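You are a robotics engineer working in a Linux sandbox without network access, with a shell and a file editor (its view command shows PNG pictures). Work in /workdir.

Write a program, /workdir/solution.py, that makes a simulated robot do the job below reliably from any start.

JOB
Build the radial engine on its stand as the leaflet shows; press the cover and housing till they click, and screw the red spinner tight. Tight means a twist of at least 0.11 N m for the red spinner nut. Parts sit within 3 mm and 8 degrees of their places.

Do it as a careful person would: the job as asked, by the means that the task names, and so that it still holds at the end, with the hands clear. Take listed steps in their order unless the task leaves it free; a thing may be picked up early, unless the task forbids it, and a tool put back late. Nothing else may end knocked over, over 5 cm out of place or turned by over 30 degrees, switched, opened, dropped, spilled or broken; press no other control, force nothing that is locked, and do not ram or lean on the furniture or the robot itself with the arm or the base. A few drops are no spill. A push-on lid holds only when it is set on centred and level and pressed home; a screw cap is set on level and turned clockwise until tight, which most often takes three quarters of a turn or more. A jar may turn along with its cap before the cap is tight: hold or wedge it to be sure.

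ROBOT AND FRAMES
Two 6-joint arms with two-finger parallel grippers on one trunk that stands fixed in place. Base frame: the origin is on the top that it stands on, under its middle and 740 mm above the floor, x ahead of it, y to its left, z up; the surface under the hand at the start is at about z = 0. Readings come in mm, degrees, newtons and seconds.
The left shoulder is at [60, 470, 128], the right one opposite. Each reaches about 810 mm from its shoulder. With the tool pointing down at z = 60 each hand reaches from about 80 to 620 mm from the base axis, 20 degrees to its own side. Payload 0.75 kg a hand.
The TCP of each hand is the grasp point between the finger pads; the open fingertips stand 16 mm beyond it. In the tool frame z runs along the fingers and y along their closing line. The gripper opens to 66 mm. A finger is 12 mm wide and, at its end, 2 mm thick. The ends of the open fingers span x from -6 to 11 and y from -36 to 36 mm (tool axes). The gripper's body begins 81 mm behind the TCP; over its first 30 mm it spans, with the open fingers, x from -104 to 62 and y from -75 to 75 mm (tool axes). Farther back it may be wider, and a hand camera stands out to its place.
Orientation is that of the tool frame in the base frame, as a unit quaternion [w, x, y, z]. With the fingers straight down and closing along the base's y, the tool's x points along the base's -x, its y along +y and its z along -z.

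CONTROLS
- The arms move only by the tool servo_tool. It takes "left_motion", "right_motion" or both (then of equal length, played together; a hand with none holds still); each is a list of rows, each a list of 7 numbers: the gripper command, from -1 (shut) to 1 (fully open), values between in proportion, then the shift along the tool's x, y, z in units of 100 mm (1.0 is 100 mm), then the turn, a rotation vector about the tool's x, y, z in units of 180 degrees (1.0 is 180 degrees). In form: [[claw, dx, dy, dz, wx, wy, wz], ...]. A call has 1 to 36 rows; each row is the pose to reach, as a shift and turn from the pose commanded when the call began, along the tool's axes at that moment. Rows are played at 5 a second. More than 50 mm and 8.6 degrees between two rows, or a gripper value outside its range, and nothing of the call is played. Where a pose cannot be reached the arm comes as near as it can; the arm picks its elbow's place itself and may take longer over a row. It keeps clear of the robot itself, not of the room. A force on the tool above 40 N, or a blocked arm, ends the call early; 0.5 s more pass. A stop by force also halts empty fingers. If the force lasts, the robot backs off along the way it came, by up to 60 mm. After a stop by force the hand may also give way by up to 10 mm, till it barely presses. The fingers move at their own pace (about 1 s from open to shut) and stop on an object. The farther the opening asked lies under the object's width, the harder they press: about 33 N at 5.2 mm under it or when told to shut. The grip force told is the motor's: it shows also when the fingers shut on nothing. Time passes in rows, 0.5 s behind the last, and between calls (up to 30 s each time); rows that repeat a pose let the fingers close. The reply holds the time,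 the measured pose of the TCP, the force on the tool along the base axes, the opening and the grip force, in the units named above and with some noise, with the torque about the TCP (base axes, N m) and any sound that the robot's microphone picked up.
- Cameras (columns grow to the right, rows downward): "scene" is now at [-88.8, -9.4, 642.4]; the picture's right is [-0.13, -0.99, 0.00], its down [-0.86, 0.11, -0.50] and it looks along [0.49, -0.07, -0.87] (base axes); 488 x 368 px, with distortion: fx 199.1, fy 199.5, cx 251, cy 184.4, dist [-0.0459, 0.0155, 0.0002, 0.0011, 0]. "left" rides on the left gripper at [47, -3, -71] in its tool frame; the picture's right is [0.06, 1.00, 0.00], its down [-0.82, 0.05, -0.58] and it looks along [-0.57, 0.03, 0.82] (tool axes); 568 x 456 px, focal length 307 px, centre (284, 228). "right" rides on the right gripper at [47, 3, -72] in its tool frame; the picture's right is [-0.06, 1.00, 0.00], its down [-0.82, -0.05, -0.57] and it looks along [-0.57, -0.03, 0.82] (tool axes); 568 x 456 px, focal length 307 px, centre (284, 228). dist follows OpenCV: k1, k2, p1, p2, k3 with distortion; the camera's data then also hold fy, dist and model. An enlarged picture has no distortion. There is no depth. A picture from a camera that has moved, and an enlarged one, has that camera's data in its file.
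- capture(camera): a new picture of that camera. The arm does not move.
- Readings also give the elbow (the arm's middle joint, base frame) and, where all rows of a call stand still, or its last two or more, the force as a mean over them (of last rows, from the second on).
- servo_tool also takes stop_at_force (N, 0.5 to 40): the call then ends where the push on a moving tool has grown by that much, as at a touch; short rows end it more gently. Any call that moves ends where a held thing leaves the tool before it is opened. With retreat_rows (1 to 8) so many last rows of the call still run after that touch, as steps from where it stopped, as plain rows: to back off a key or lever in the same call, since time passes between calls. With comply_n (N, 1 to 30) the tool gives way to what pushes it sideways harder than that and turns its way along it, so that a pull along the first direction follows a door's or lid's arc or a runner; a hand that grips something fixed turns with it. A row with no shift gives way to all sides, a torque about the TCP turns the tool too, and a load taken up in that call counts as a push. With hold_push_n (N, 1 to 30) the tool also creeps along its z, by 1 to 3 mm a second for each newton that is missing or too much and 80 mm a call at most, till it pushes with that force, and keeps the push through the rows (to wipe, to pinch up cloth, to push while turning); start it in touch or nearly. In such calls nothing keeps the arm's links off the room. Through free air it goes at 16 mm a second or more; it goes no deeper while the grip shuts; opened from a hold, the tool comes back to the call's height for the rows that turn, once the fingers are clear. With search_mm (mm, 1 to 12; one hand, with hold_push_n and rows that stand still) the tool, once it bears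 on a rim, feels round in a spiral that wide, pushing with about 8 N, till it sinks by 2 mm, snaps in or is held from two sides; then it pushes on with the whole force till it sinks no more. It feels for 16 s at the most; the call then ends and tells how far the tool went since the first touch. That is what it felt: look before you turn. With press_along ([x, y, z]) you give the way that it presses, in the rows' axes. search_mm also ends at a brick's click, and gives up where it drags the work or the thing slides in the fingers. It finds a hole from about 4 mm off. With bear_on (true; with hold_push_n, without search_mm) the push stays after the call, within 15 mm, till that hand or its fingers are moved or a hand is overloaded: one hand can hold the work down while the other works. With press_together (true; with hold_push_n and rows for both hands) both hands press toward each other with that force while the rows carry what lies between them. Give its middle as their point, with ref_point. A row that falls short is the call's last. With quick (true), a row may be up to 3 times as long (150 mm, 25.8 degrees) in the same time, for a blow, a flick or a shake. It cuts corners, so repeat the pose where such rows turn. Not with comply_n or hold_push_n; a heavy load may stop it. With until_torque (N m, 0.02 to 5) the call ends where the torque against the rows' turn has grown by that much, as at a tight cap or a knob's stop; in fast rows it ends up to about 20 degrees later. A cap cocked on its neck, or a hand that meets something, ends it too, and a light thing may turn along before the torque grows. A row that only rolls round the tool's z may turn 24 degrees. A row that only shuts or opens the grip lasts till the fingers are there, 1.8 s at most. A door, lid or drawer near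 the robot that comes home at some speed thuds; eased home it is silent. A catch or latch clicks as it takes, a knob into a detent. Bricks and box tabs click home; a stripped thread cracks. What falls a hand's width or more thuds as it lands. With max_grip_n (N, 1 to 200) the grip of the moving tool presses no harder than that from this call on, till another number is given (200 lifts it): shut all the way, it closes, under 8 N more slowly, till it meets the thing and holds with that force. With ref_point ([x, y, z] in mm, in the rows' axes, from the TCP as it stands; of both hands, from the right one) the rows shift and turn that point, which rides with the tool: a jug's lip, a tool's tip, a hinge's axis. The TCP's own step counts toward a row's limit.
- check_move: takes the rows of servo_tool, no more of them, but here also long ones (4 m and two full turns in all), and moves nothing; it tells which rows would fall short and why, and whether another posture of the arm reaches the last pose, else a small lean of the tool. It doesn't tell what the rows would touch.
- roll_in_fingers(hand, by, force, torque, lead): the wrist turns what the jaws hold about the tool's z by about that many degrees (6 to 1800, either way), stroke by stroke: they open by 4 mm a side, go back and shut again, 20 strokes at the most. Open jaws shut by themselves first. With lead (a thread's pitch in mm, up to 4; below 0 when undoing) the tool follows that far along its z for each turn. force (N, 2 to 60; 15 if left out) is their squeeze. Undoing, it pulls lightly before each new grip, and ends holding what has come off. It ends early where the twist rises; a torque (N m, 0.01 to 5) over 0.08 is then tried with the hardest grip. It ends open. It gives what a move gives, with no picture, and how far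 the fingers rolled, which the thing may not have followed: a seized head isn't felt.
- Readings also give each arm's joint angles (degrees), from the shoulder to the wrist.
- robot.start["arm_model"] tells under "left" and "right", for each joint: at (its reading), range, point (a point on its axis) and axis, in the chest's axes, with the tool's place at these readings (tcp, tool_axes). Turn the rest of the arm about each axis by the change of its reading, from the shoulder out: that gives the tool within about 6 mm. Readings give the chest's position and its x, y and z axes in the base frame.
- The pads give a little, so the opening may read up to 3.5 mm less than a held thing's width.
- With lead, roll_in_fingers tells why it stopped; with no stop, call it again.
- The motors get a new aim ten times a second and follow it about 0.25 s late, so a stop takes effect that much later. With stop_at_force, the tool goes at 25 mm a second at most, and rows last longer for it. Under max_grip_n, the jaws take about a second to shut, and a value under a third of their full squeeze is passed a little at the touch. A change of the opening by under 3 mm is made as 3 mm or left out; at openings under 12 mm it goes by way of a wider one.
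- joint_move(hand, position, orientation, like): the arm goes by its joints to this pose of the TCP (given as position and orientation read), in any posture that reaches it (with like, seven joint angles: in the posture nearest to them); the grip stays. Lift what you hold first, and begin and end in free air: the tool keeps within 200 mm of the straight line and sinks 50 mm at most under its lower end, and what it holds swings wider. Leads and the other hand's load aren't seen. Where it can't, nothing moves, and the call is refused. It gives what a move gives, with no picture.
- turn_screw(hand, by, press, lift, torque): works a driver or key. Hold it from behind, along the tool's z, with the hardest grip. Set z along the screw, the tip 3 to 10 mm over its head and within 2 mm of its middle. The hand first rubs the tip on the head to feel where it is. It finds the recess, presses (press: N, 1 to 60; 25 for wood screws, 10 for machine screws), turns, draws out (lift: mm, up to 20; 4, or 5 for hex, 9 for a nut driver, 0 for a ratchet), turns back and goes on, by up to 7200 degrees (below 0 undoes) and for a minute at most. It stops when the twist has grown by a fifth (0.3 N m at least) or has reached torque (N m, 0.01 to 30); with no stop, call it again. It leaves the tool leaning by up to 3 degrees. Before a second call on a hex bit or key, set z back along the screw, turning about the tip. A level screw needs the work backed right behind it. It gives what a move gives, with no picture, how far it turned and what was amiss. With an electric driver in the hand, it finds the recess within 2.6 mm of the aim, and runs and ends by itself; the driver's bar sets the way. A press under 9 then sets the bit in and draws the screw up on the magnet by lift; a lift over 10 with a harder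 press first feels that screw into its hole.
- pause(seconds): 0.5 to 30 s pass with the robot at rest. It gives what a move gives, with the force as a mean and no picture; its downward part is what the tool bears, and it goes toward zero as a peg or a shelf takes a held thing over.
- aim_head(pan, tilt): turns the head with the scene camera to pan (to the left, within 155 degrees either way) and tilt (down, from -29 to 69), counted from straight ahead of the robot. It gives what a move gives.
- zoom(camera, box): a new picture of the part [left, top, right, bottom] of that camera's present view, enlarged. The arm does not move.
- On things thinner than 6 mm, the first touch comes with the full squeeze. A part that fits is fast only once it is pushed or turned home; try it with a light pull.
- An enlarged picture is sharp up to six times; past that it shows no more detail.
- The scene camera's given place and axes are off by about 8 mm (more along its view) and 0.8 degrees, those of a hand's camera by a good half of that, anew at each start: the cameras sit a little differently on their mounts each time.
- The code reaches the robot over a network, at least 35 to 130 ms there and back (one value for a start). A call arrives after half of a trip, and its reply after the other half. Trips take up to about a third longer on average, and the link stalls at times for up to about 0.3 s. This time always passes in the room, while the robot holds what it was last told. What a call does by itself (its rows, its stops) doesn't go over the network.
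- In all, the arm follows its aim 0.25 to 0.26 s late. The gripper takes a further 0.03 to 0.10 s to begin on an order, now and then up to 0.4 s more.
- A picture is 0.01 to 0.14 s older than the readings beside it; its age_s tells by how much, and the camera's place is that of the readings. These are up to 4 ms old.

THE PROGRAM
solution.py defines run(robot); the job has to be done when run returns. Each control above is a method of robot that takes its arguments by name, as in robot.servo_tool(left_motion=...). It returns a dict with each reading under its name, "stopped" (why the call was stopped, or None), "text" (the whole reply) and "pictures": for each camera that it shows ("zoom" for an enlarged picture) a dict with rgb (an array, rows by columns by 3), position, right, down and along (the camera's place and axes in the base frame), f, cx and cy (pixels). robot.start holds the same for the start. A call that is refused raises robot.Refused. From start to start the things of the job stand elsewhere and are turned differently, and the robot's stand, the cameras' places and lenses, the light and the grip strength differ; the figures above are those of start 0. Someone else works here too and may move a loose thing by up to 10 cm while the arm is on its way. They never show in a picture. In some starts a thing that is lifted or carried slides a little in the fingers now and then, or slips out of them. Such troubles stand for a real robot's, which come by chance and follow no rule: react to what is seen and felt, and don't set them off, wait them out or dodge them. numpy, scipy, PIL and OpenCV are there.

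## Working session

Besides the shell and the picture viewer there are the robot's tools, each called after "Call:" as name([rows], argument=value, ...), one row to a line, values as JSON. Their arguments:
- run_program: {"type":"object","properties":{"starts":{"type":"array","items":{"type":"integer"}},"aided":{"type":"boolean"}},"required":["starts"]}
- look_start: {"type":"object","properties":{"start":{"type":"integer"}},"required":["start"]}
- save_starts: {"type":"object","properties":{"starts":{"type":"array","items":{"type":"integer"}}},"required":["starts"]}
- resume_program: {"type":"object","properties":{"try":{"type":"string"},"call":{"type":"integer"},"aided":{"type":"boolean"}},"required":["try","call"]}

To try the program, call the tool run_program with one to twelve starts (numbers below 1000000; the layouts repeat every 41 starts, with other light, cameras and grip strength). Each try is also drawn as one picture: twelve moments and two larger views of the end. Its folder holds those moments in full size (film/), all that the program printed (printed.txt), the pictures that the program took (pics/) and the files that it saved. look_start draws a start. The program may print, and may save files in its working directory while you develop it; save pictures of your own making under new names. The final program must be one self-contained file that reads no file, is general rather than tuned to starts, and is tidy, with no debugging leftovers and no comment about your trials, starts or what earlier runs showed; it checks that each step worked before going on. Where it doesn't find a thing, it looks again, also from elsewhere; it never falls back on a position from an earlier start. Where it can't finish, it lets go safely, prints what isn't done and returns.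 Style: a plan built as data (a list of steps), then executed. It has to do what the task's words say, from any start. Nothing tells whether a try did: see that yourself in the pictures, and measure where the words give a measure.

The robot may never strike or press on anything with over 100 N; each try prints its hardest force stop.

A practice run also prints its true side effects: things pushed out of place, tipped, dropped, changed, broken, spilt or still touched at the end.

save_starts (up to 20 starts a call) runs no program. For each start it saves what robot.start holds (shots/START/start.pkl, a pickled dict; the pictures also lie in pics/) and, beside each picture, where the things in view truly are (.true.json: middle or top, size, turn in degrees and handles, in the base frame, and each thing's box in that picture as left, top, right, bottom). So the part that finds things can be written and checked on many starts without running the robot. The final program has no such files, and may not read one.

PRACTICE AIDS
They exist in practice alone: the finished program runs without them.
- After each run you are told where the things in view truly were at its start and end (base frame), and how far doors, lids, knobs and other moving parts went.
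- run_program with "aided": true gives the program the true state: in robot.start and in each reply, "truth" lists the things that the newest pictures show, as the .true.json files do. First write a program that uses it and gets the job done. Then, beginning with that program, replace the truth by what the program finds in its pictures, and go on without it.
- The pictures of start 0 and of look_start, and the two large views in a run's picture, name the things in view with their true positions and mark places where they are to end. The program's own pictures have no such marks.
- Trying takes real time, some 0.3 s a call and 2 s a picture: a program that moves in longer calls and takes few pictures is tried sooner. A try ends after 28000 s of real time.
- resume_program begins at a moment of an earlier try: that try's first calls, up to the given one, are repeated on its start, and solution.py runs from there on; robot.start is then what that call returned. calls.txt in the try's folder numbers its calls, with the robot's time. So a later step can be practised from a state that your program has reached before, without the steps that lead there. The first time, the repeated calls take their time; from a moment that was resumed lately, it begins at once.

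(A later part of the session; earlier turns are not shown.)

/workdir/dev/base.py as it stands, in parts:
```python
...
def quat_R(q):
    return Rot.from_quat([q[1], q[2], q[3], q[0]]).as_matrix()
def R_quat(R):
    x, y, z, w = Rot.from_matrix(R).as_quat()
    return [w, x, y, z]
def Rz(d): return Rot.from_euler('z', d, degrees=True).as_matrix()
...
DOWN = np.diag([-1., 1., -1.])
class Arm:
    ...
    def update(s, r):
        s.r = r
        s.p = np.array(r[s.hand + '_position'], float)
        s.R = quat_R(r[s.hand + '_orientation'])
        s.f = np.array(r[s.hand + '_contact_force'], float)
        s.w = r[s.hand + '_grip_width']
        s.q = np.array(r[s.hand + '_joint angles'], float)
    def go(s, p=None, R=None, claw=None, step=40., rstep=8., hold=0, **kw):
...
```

```bash
cd /workdir; ls -R runs/002_start0; cat runs/002_start0/calls.txt | cut -c1-250; head -80 runs/002_start0/printed.txt
```

```text
runs/002_start0:
calls.txt
film
film.png
pics
printed.txt
solution.py

runs/002_start0/film:
00_0s.png
01_0s.png
02_5s.png
03_5s.png
04_5s.png
05_5s.png
06_10s.png
07_10s.png
08_10s.png
09_10s.png
10_10s.png
11_10s.png

runs/002_start0/pics:
000_left.json
000_left.png
000_right.json
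000_right.png
000_scene.json
000_scene.png
004_scene.json
004_scene.png
005_zoom.json
005_zoom.png
007_right.json
007_right.png
009_right.json
009_right.png
012_right.json
012_right.png
1 1.4 s servo_tool
2 3.5 s servo_tool
3 4.8 s aim_head
4 4.9 s capture
5 4.9 s zoom
6 6.7 s servo_tool
7 6.7 s capture
8 7.9 s servo_tool
9 8.0 s capture
10 10.3 s servo_tool
11 10.4 s capture
t: 1.4
left_position: [302.0, 327.7, 250.2]
left_orientation: [-0.002, -0.002, 1.0, 0.0]
left_contact_force: [5.6, -4.1, 3.0]
left_moment: [0.08, 0.01, 0.13]
left_grip_width: 66.0
left_grip_force: 0.1
left_joint angles: [30.4, -14.7, 0.0, 101.5, 0.1, 93.3, 30.6]
left_elbow: [44.1, 479.0, 432.9]
right_position: [286.5, -18.8, 233.1]
right_orientation: [-0.006, -0.005, 1.0, -0.01]
right_contact_force: [4.2, 9.7, 4.8]
right_moment: [-0.12, -0.01, -0.03]
right_grip_width: 66.0
right_grip_force: 0.0
right_joint angles: [63.3, 36.5, 0.0, 34.3, 0.1, 110.6, 62.7]
right_elbow: [162.1, -268.0, 334.0]
left joints allow a turn about the tool's z of: [200.0, -140.0]
chest position: [-0.0, -0.1, 128.0]
chest axes: [[1.0, 0.0, 0.0], [0.0, 1.0, 0.0], [0.0, 0.0, 1.0]]
head pan, tilt: [-7.6, 60.0]
dict_keys(['stopped', 'text', 't', 'left_position', 'left_orientation', 'left_contact_force', 'left_moment', 'left_grip_width', 'left_grip_force', 'left_joint angles', 'left_elbow', 'right_position', 'right_orientation', 'right_contact_force', 'right_moment', 'right_grip_width', 'right_grip_force', 'right_joint angles', 'right_elbow', "left joints allow a turn about the tool's z of", 'chest position', 'chest axes', 'head pan, tilt', 'truth', 'pictures'])
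dict_keys([])
t: 3.5
left_position: [301.6, 327.7, 249.8]
left_orientation: [-0.002, -0.002, 1.0, -0.001]
left_contact_force: [5.5, -3.6, 3.3]
left_moment: [0.08, 0.03, 0.16]
left_grip_width: 66.0
left_grip_force: 0.2
left_joint angles: [30.4, -14.7, 0.0, 101.7, 0.2, 93.2, 30.5]
left_elbow: [44.1, 479.0, 432.9]
right_position: [299.8, -328.5, 248.9]
right_orientation: [0.0, 0.003, 1.0, 0.005]
right_contact_force: [5.6, 3.2, 3.0]
right_moment: [0.03, -0.16, -0.11]
right_grip_width: 66.0
right_grip_force: 0.1
right_joint angles: [30.2, -15.4, 0.0, 102.4, 0.5, 92.7, 30.4]
right_elbow: [41.0, -481.1, 433.2]
right joints allow a turn about the tool's z of: [140.0, -200.0]
chest position: [-0.0, -0.1, 128.0]
chest axes: [[1.0, 0.0, 0.0], [0.0, 1.0, 0.0], [0.0, 0.0, 1.0]]
head pan, tilt: [-7.6, 60.0]
t: 4.8
left_position: [301.6, 327.7, 249.8]
left_orientation: [-0.002, -0.002, 1.0, -0.001]
left_contact_force: [5.3, -3.5, 2.8]
left_moment: [0.08, 0.08, 0.12]
left_grip_width: 66.0
left_grip_force: 0.1
left_joint angles: [30.4, -14.7, 0.0, 101.7, 0.2, 93.2, 30.5]
left_elbow: [44.1, 479.0, 432.9]
right_position: [299.3, -328.9, 248.3]
right_orientation: [-0.001, 0.002, 1.0, 0.005]
right_contact_force: [5.8, 5.0, 3.3]
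right_moment: [-0.02, -0.08, -0.1]
right_grip_width: 66.0
right_grip_force: 0.1
right_joint angles: [30.1, -15.4, 0.0, 102.6, 0.6, 92.7, 30.3]
right_elbow: [41.0, -481.1, 433.2]
chest position: [-0.0, -0.1, 128.0]
chest axes: [[1.0, 0.0, 0.0], [0.0, 1.0, 0.0], [0.0, 0.0, 1.0]]
head pan, tilt: [0.1, 40.0]
taken
3.70 times; it has an f, cx and cy of its own
t: 6.7
left_position: [301.5, 327.8, 249.7]
left_orientation: [-0.002, -0.002, 1.0, -0.001]
left_contact_force: [5.5, -4.7, 3.6]
left_moment: [0.07, 0.04, 0.1]
left_grip_width: 66.0
left_grip_force: 0.1
left_joint angles: [30.4, -14.7, 0.0, 101.7, 0.2, 93.2, 30.5]
left_elbow: [44.0, 480.0, 432.9]
right_position: [360.5, -126.8, 257.2]
right_orientation: [-0.181, 0.0, 0.983, 0.005]
right_contact_force: [-12.0, -12.3, -7.6]
right_moment: [0.04, -0.1, 0.06]
right_grip_width: 66.0
```

View /workdir/runs/002_start0/film.png

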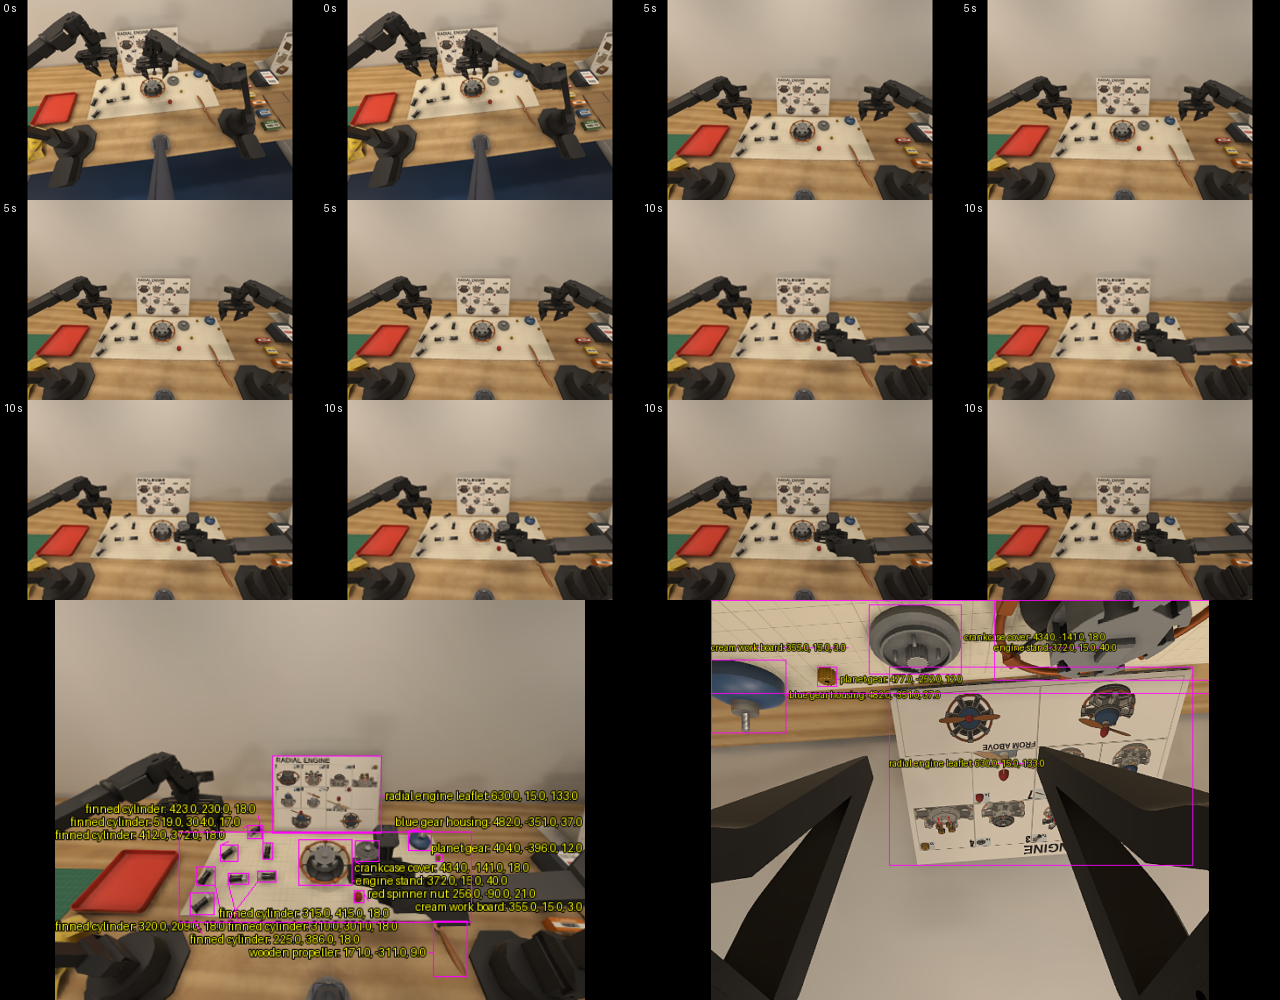

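```bash
cd /workdir; python3 - <<'E'
from PIL import Image
a=Image.open('runs/002_start0/pics/005_zoom.png'); print(a.size)
a.resize((a.width*3,a.height*3),Image.LANCZOS).save('m.png')
E
cat runs/002_start0/pics/005_zoom.json
```

```text
(488, 372)
{"position": [-67.0, 0.2, 671.6], "right": [0.0016, -1.0, 0.0], "down": [-0.6426, -0.001, -0.7662], "along": [0.7662, 0.0012, -0.6426], "f": 736.0, "cx": 256.3, "cy": 186.9, "age_s": 0.034}
```

View /workdir/m.png

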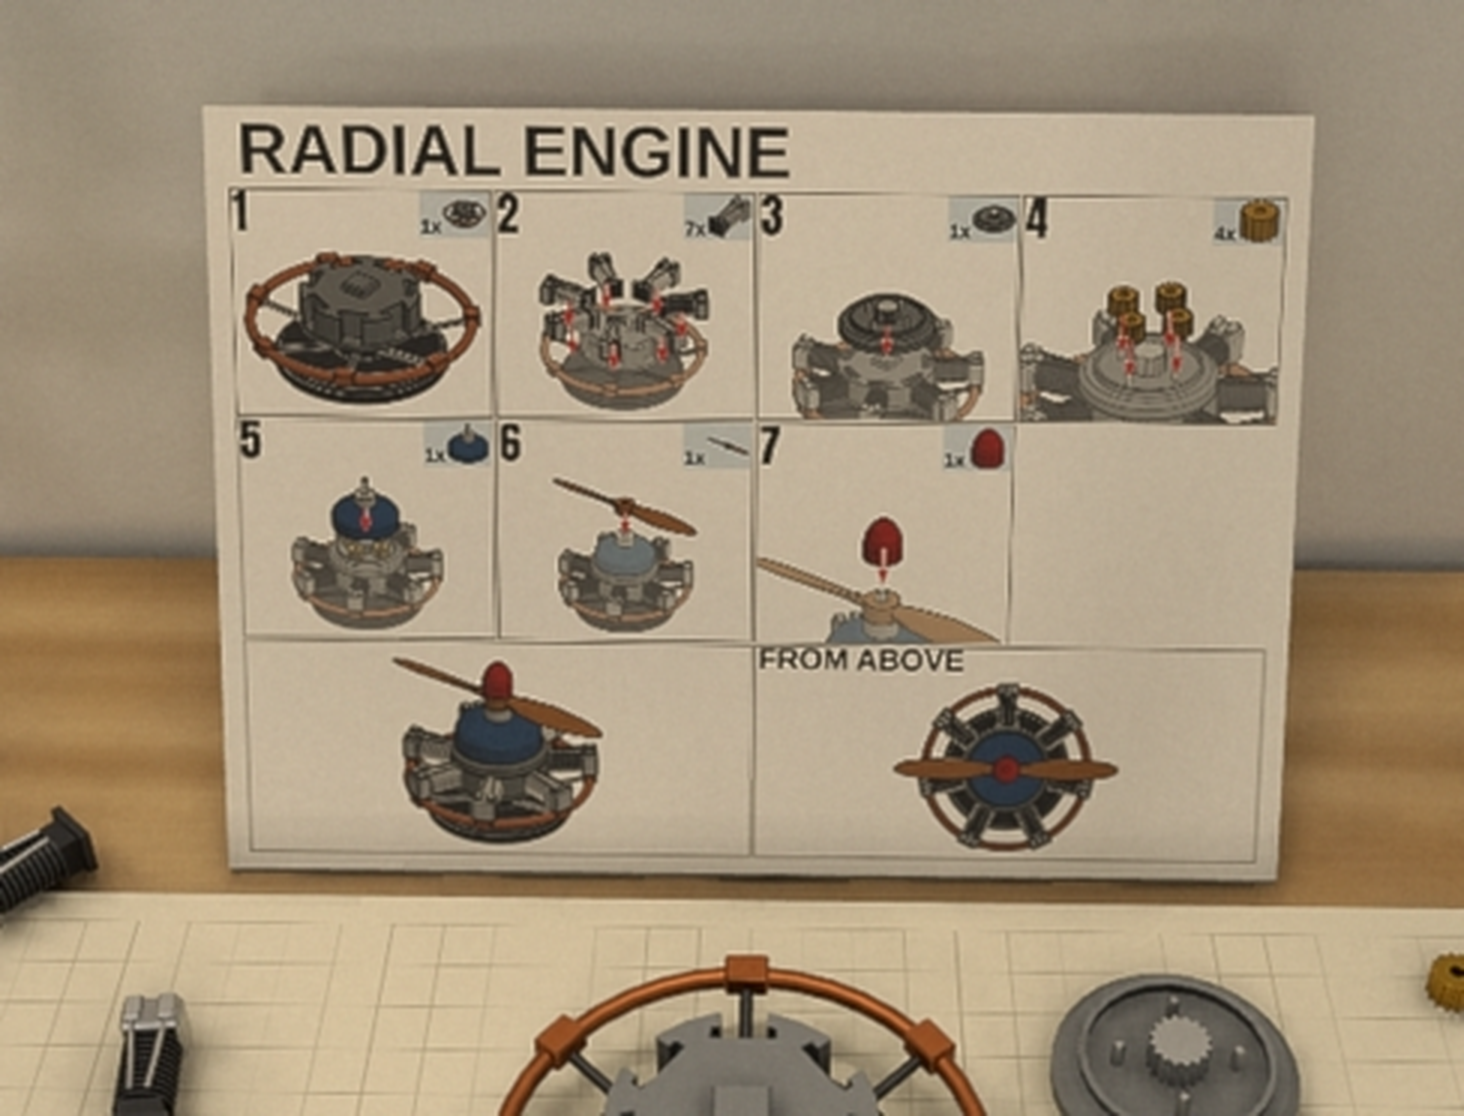

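```bash
cd /workdir; cat >> dev/base.py <<'E'

class Kin:
    def __init__(s, start, hand):
        m = start['arm_model'][hand]
        idx = [0, 1, 3, 4, 5, 6]
        s.q0 = np.array(m['at'])[idx]
        s.lo, s.hi = np.array(m['range'])[idx].T
        o = np.array(start['chest position'])
        s.pt = np.array(m['point'])[idx] + o
        s.ax = np.array(m['axis'])[idx]; s.ax /= np.linalg.norm(s.ax, axis=1)[:, None]
        s.p0 = np.array(m['tcp']) + o
        u, _, vt = np.linalg.svd(np.array(m['tool_axes']).T); s.R0 = u @ vt
    def fk(s, q, jac=False):
        R, t = np.eye(3), np.zeros(3)
        A, P = [], []
        for i in range(6):
            A.append(R @ s.ax[i]); P.append(R @ s.pt[i] + t)
            Ri = cv2.Rodrigues(s.ax[i] * np.radians(q[i] - s.q0[i]))[0]
            t = t + R @ (s.pt[i] - Ri @ s.pt[i]); R = R @ Ri
        p = R @ s.p0 + t
        if not jac: return p, R @ s.R0
        A, P = np.array(A), np.array(P)
        return p, R @ s.R0, np.vstack([np.cross(A, p - P).T, A.T])
    def ik(s, p, R, q):
        q = np.array(q, float)
        for _ in range(60):
            pp, RR, J = s.fk(q, True)
            e = np.r_[p - pp, cv2.Rodrigues(R @ RR.T)[0].ravel() * 200]
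            if np.abs(e).max() < .05: return q
            J[3:] *= 200
            d = np.degrees(np.linalg.solve(J.T @ J + 20 * np.eye(6), J.T @ e))
            q = q + d * min(1, 25 / np.abs(d).max())
        return None
    def margin(s, q): return -999 if q is None else min((q - s.lo).min(), (s.hi - q).min())

def proj(pic, P):
    d = np.array(P, float) - pic['position']
    z = d @ pic['along']
    return np.stack([pic['cx'] + pic['f'] * (d @ pic['right']) / z, pic['cy'] + pic['f'] * (d @ pic['down']) / z], -1)
E
python3 - <<'E'
import sys; sys.path.insert(0,'dev')
from base import *
st=pickle.load(open('shots/0/start.pkl','rb'))
K=Kin(st,'right')
q=np.array([30.2, -15.4, 102.4, 0.5, 92.7, 30.4]); print(K.fk(q))
q=np.array([79.3, 3.1, 110.1, -53.4, 66.9, 102.2]); print(K.fk(q))
for z in [20,60,100,150,200,250,300]:
    print(z, K.ik(np.array([372,15,z]),DOWN,K.q0))
K=Kin(st,'left')
for P in [[583,384,13],[70,174,13],[365,-128,18],[540,460,15],[487,-11,18],[132,72,16]]:
    print(P,K.ik(np.array(P),DOWN,K.q0))
E
```

```text
(array([ 299.83337876, -328.60470364,  249.02702698]), array([[-9.99991721e-01,  3.97891373e-03,  8.51967497e-04],
       [ 3.98733611e-03,  9.99940806e-01,  1.01235043e-02],
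       [-8.11636515e-04,  1.01268176e-02, -9.99948393e-01]]))
(array([ 275.57470341, -123.79965609,  174.61395221]), array([[-0.65806324,  0.00445236,  0.7529495 ],
       [ 0.01236806,  0.99991152,  0.00489674],
       [-0.75286108,  0.01253489, -0.65806008]]))
20 [5.72472976e+01 5.44629399e+01 4.20785307e+01 3.78188040e-02
 8.34761112e+01 5.71895314e+01]
60 [5.72473135e+01 5.36005204e+01 3.60864039e+01 3.69966342e-02
 9.03311769e+01 5.71945187e+01]
100 [5.72473149e+01 5.56107938e+01 2.45215424e+01 3.68345020e-02
 9.98823155e+01 5.72013882e+01]
150 None
200 None
250 None
300 None
[583, 384, 13] [9.33124608e+00 4.23601877e+01 6.64737615e+01 4.70744447e-03
 7.12103980e+01 9.28667260e+00]
[70, 174, 13] [8.80422785e+01 4.30642629e+00 1.30122524e+02 5.55099981e-02
 4.55716482e+01 8.79594847e+01]
[365, -128, 18] None
[540, 460, 15] [ 1.18702658e+00  3.25884124e+01  8.39423284e+01 -2.36154606e-03
  6.35142764e+01  1.14484707e+00]
[487, -11, 18] None
[132, 72, 16] [7.97295968e+01 2.02136217e+01 1.05064804e+02 4.80227429e-02
 5.47287758e+01 7.96583436e+01]
```

```bash
cd /workdir; cat >> dev/base.py <<'E'

def cam_in_tool(start, hand):
    pic = start['pictures'][hand]
    R = quat_R(start[hand + '_orientation']); p = np.array(start[hand + '_position'])
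    C = np.array([pic['right'], pic['down'], pic['along']]).T
    u, _, vt = np.linalg.svd(R.T @ C)
    return R.T @ (pic['position'] - p), u @ vt

def view_pose(start, hand, target, dist, az, el, roll=0):
    """camera at azimuth az / elevation el as seen from the target"""
    cp, cR = cam_in_tool(start, hand)
    a, e = np.radians(az), np.radians(el)
    along = -np.array([np.cos(a) * np.cos(e), np.sin(a) * np.cos(e), np.sin(e)])
    right = np.array([np.sin(a), -np.cos(a), 0])
    C = np.array([right, np.cross(along, right), along]).T @ Rz(roll)
    R = C @ cR.T
    return np.array(target) - along * dist - R @ cp, R
E
cat > dev/e2.py <<'E'
def run(robot):
    st = robot.start
    A = {h: Arm(robot, h) for h in ('left', 'right')}
    K = {h: Kin(st, h) for h in A}
    A['left'].go([300, 330, 250], DOWN); A['right'].go([300, -330, 250], DOWN)
    def jm(h, p, R):
        a = A[h]
        q = K[h].ik(np.array(p, float), R, a.q[[0, 1, 3, 4, 5, 6]])
        if K[h].margin(q) < 1: print('no reach', h, p, q); return False
        try:
            r = robot.joint_move(hand=h, position=[float(x) for x in p], orientation=[float(x) for x in R_quat(R)], like=[float(x) for x in np.insert(q, 2, 0)])
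        except robot.Refused as e:
            print('refused', e); return False
        a.update(r); a.cp, a.cR = np.array(p, float), R
        print('jm', h, np.round(p), a.p, r['stopped'])
        return True
    def zoom(h, P, half):
        pic = robot.capture(camera=h)['pictures'][h]
        u, v = proj(pic, P)
        robot.zoom(camera=h, box=[float(u - half), float(v - half * .8), float(u + half), float(v + half * .8)])
    h = 'left'
    p, R = view_pose(st, h, [630, 15, 140], 330, 175, 25)
    if jm(h, p, R):
        pic = robot.capture(camera=h)['pictures'][h]
        for z in (205, 140, 60):
            for y in (95, 15, -65):
                u, v = proj(pic, [620 + z * .1, y, z])
                robot.zoom(camera=h, box=[float(u - 55), float(v - 44), float(u + 55), float(v + 44)])
    for az, el, d in [(180, 60, 230), (150, 89, 200), (125, 45, 200), (125, 25, 220), (180, 35, 220), (90, 40, 220)]:
        p, R = view_pose(st, h, [372, 15, 60], d, az, el)
        if jm(h, p, R):
            zoom(h, [372, 15, 60], 80)
    for az, el, d in [(180, 89, 150), (180, 50, 150), (90, 50, 150), (135, 40, 170),  (270, 50, 150)]:
        p, R = view_pose(st, h, [320, 209, 18], d, az, el)
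        if jm(h, p, R):
            zoom(h, [320, 209, 18], 80)
    jm(h, [300, 330, 250], DOWN)
    h = 'right'
    for P in ([434, -141, 18], [482, -351, 37], [331, -182, 12], [256, -90, 21], [171, -311, 9]):
        for az, el, d in [(200, 89, 190), (200, 40, 190)]:
            p, R = view_pose(st, h, P, d, az, el)
            if jm(h, p, R):
                zoom(h, P, 85 if P[0] > 400 else 48)
E
cat dev/base.py dev/e2.py > solution.py
python3 - <<'E'
import sys; sys.path.insert(0,'dev')
from base import *
st=pickle.load(open('shots/0/start.pkl','rb'))
print(cam_in_tool(st,'left'))
K=Kin(st,'left')
for T,az,el,d in [([630,15,140],175,25,330)]+[([372,15,60],*x) for x in [(180, 60, 230), (150, 89, 200), (125, 45, 200), (125, 25, 220), (180, 35, 220), (90, 40, 220)]]+[([320,209,18],*x) for x in [(180, 89, 150), (180, 50, 150), (90, 50, 150), (135, 40, 170),  (270, 50, 150)]]:
    p,R=view_pose(st,'left',T,d,az,el)
    q=K.ik(p,R,K.q0); print(p.round(),R[:,2].round(2),R[:,0].round(2),None if q is None else q.round(), K.margin(q))
E
```

```text
(array([ 48.49076748,  -2.74494454, -71.37962418]), array([[ 5.95954739e-02, -8.16368854e-01, -5.74447800e-01],
       [ 9.98222296e-01,  4.91953162e-02,  3.36462371e-02],
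       [ 7.92401140e-04, -5.75431765e-01,  8.17849409e-01]]))
[409.  34. 242.] [ 0.5  -0.04 -0.87] [-0.86  0.13 -0.5 ] [ 60.  30.  50. -24.  83.  50.] 40.29210687953296
[299.  15. 184.] [-0.09  0.   -1.  ] [-0.99  0.06  0.09] [ 61.  37.  44.   5. 102.  58.] 23.952733661703718
[369.  17. 174.] [-0.49  0.28 -0.83] [-0.69  0.46  0.56] None -999
[325.  82. 139.] [ 0.1  -0.14 -0.99] [-0.52  0.84 -0.17] [56. 17. 85. -0. 68. -3.] 53.42139304024962
[302. 115. 115.] [ 0.29 -0.41 -0.87] [-0.45  0.74 -0.5 ] [ 56.   1. 117.  -1.  33.  -2.] 61.42604479921485
[262.  15. 136.] [ 0.34  0.   -0.94] [-0.94  0.06 -0.34] [ 74.  25.  75. -20.  75.  74.] 45.37433788921574
[372. 118. 145.] [ 0.   -0.26 -0.97] [ 0.06  0.96 -0.26] [ 44.  16.  86.  11.  68. -53.] 54.10452936246408
[318. 209.  82.] [-0.56  0.   -0.83] [-0.83  0.06  0.56] [35. 25. 90. 19. 94. 28.] 32.33626102751333
[278. 209.  66.] [ 0.08  0.   -1.  ] [-0.99  0.06 -0.08] [ 52.   3. 119.  -5.  55.  52.] 58.97104375699486
[320. 251.  66.] [ 0.   -0.08 -1.  ] [ 0.06  0.99 -0.08] [ 38.   3. 119.   5.  55. -58.] 58.82153922129058
[274. 255.  71.] [ 0.18 -0.18 -0.97] [-0.64  0.72 -0.26] [ 45. -10. 135.  -0.  41.  -3.] 43.18620769681948
[320. 167.  66.] [-0.    0.08 -1.  ] [-0.06 -0.99 -0.08] [ 51.  17. 100.  -3.  67. 139.] 36.26340254032945
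```

Call:
run_program(starts=[0], aided=true)

```text
start 0: the program ran to its end; ended at 43 s after 69 calls; force stops 0; side effects: none; picture: runs/003_start0/film.png
truly, at the start (base frame, mm): finned cylinder middle [412.0, 372.0, 18.0], turned -37.0 degrees; finned cylinder middle [519.0, 304.0, 17.0], turned 137.0 degrees; finned cylinder middle [423.0, 230.0, 18.0], turned 6.0 degrees; finned cylinder middle [315.0, 415.0, 18.0], turned -14.0 degrees; finned cylinder middle [310.0, 301.0, 18.0], turned -84.0 degrees; finned cylinder middle [320.0, 209.0, 18.0], turned 93.0 degrees; finned cylinder middle [225.0, 386.0, 18.0], turned -36.0 degrees; planet gear middle [331.0, -182.0, 12.0], turned -91.0 degrees; planet gear middle [319.0, -429.0, 7.0], turned 159.0 degrees; planet gear middle [404.0, -396.0, 12.0], turned -107.0 degrees; wooden propeller middle [171.0, -311.0, 9.0], turned -166.0 degrees; crankcase cover middle [434.0, -141.0, 18.0], turned -2.0 degrees; blue gear housing middle [482.0, -351.0, 37.0], turned 112.0 degrees; red spinner nut middle [256.0, -90.0, 21.0], turned 94.0 degrees; engine stand middle [372.0, 15.0, 40.0], turned -90.0 degrees; cream work board middle [355.0, 15.0, 3.0], turned -90.0 degrees
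truly, at the end (base frame, mm): finned cylinder middle [412.0, 372.0, 18.0], turned -37.0 degrees; finned cylinder middle [519.0, 304.0, 17.0], turned 137.0 degrees; finned cylinder middle [423.0, 230.0, 18.0], turned 6.0 degrees; finned cylinder middle [315.0, 415.0, 18.0], turned -14.0 degrees; finned cylinder middle [310.0, 301.0, 18.0], turned -84.0 degrees; finned cylinder middle [320.0, 209.0, 18.0], turned 93.0 degrees; finned cylinder middle [225.0, 386.0, 18.0], turned -36.0 degrees; planet gear middle [331.0, -182.0, 12.0], turned -91.0 degrees; planet gear middle [319.0, -429.0, 7.0], turned 159.0 degrees; wooden propeller middle [171.0, -311.0, 9.0], turned -166.0 degrees; crankcase cover middle [434.0, -141.0, 18.0], turned -2.0 degrees; blue gear housing middle [482.0, -351.0, 37.0], turned 112.0 degrees; red spinner nut middle [256.0, -90.0, 21.0], turned 94.0 degrees; grass pack middle [241.0, -655.0, 12.0], turned -91.0 degrees; pigment set middle [171.0, -668.0, 17.0], turned -92.0 degrees; wheel set middle [100.0, -668.0, 15.0], turned -90.0 degrees
jm left [409.  34. 242.] [408.1  36.2 229.6] None
jm left [299.  15. 184.] [301.   18.  173.9] None
no reach left [369.06399162  16.58748237 173.63352354] None
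jm left [325.  82. 139.] [322.4  80.1 124.6] None
jm left [302. 115. 115.] [299.6 114.9 104.2] None
jm left [262.  15. 136.] [261.4  19.3 125.7] None
jm left [372. 118. 145.] [370.4 117.9 129.9] None
jm left [318. 209.  82.] [316.2 208.2  78.2] None
jm left [278. 209.  66.] [277.7 211.6  57.8] None
jm left [320. 251.  66.] [316.4 252.4  58.6] None
jm left [274. 255.  71.] [273.8 256.9  65.2] None
jm left [320. 167.  66.] [318.2 172.3  59.1] None
jm left [300 330 250] [301.5 327.4 244.3] None
no reach right [ 430.14630107 -142.4270662   122.17578274] None
jm right [ 358. -169.   83.] [ 357.5 -171.2   80. ] None
jm right [ 478. -352.  141.] [ 475.6 -352.2  133.7] None
jm right [ 406. -379.  102.] [ 403.7 -378.1   94.8] None
jm right [ 327. -183.  116.] [ 325.9 -186.9  109.6] None
jm right [ 255. -210.   77.] [ 254.3 -212.4   71.1] None
jm right [252. -91. 125.] [249.7 -94.  117.5] None
jm right [ 180. -118.   86.] [ 180.  -119.8   77.1] None
jm right [ 167. -312.  113.] [ 168.1 -312.1  108.9] None
refused it found no way there; nothing moved
```

```bash
cd /workdir; ls runs/003_start0/pics | grep png | tr '\n' ' '; cat > dev/mont.py <<'E'
import sys
from PIL import Image, ImageDraw
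def mont(files, cols, out='m.png', scale=1, rot=0):
    ims=[Image.open(f).convert('RGB') for f in files]
    if rot: ims=[i.rotate(rot) for i in ims]
    w=int(max(i.width for i in ims)*scale); h=int(max(i.height for i in ims)*scale)
    W=Image.new('RGB',(w*cols,h*((len(ims)+cols-1)//cols)))
    for k,(i,f) in enumerate(zip(ims,files)):
        i=i.resize((int(i.width*scale),int(i.height*scale)),Image.LANCZOS)
        ImageDraw.Draw(i).text((3,3),f.split('/')[-1],fill=(255,0,255))
        W.paste(i,((k%cols)*w,(k//cols)*h))
    W.save(out)
if __name__=='__main__':
    mont(sys.argv[4:],int(sys.argv[2]),sys.argv[1],float(sys.argv[3]))
E
python3 - <<'E'
import sys,glob; sys.path.insert(0,'dev')
from mont import mont
z=sorted(glob.glob('runs/003_start0/pics/*zoom.png'))
mont(z[:9],3,'m.png',1,180)
mont(z[9:14],3,'m2.png',1.1,180)
mont(z[14:19],3,'m3.png',1.1,180)
mont(z[19:],3,'m4.png',1.1,180)
E
```

```text
000_left.png 000_right.png 000_scene.png 005_left.png 006_zoom.png 007_zoom.png 008_zoom.png 009_zoom.png 010_zoom.png 011_zoom.png 012_zoom.png 013_zoom.png 014_zoom.png 016_left.png 017_zoom.png 019_left.png 020_zoom.png 023_left.png 024_zoom.png 026_left.png 027_zoom.png 029_left.png 030_zoom.png 033_left.png 034_zoom.png 036_left.png 037_zoom.png 039_left.png 040_zoom.png 043_left.png 044_zoom.png 046_left.png 047_zoom.png 051_right.png 052_zoom.png 054_right.png 055_zoom.png 057_right.png 058_zoom.png 061_right.png 062_zoom.png 064_right.png 065_zoom.png 067_right.png 068_zoom.png 071_right.png 072_zoom.png 074_right.png 075_zoom.png 
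```

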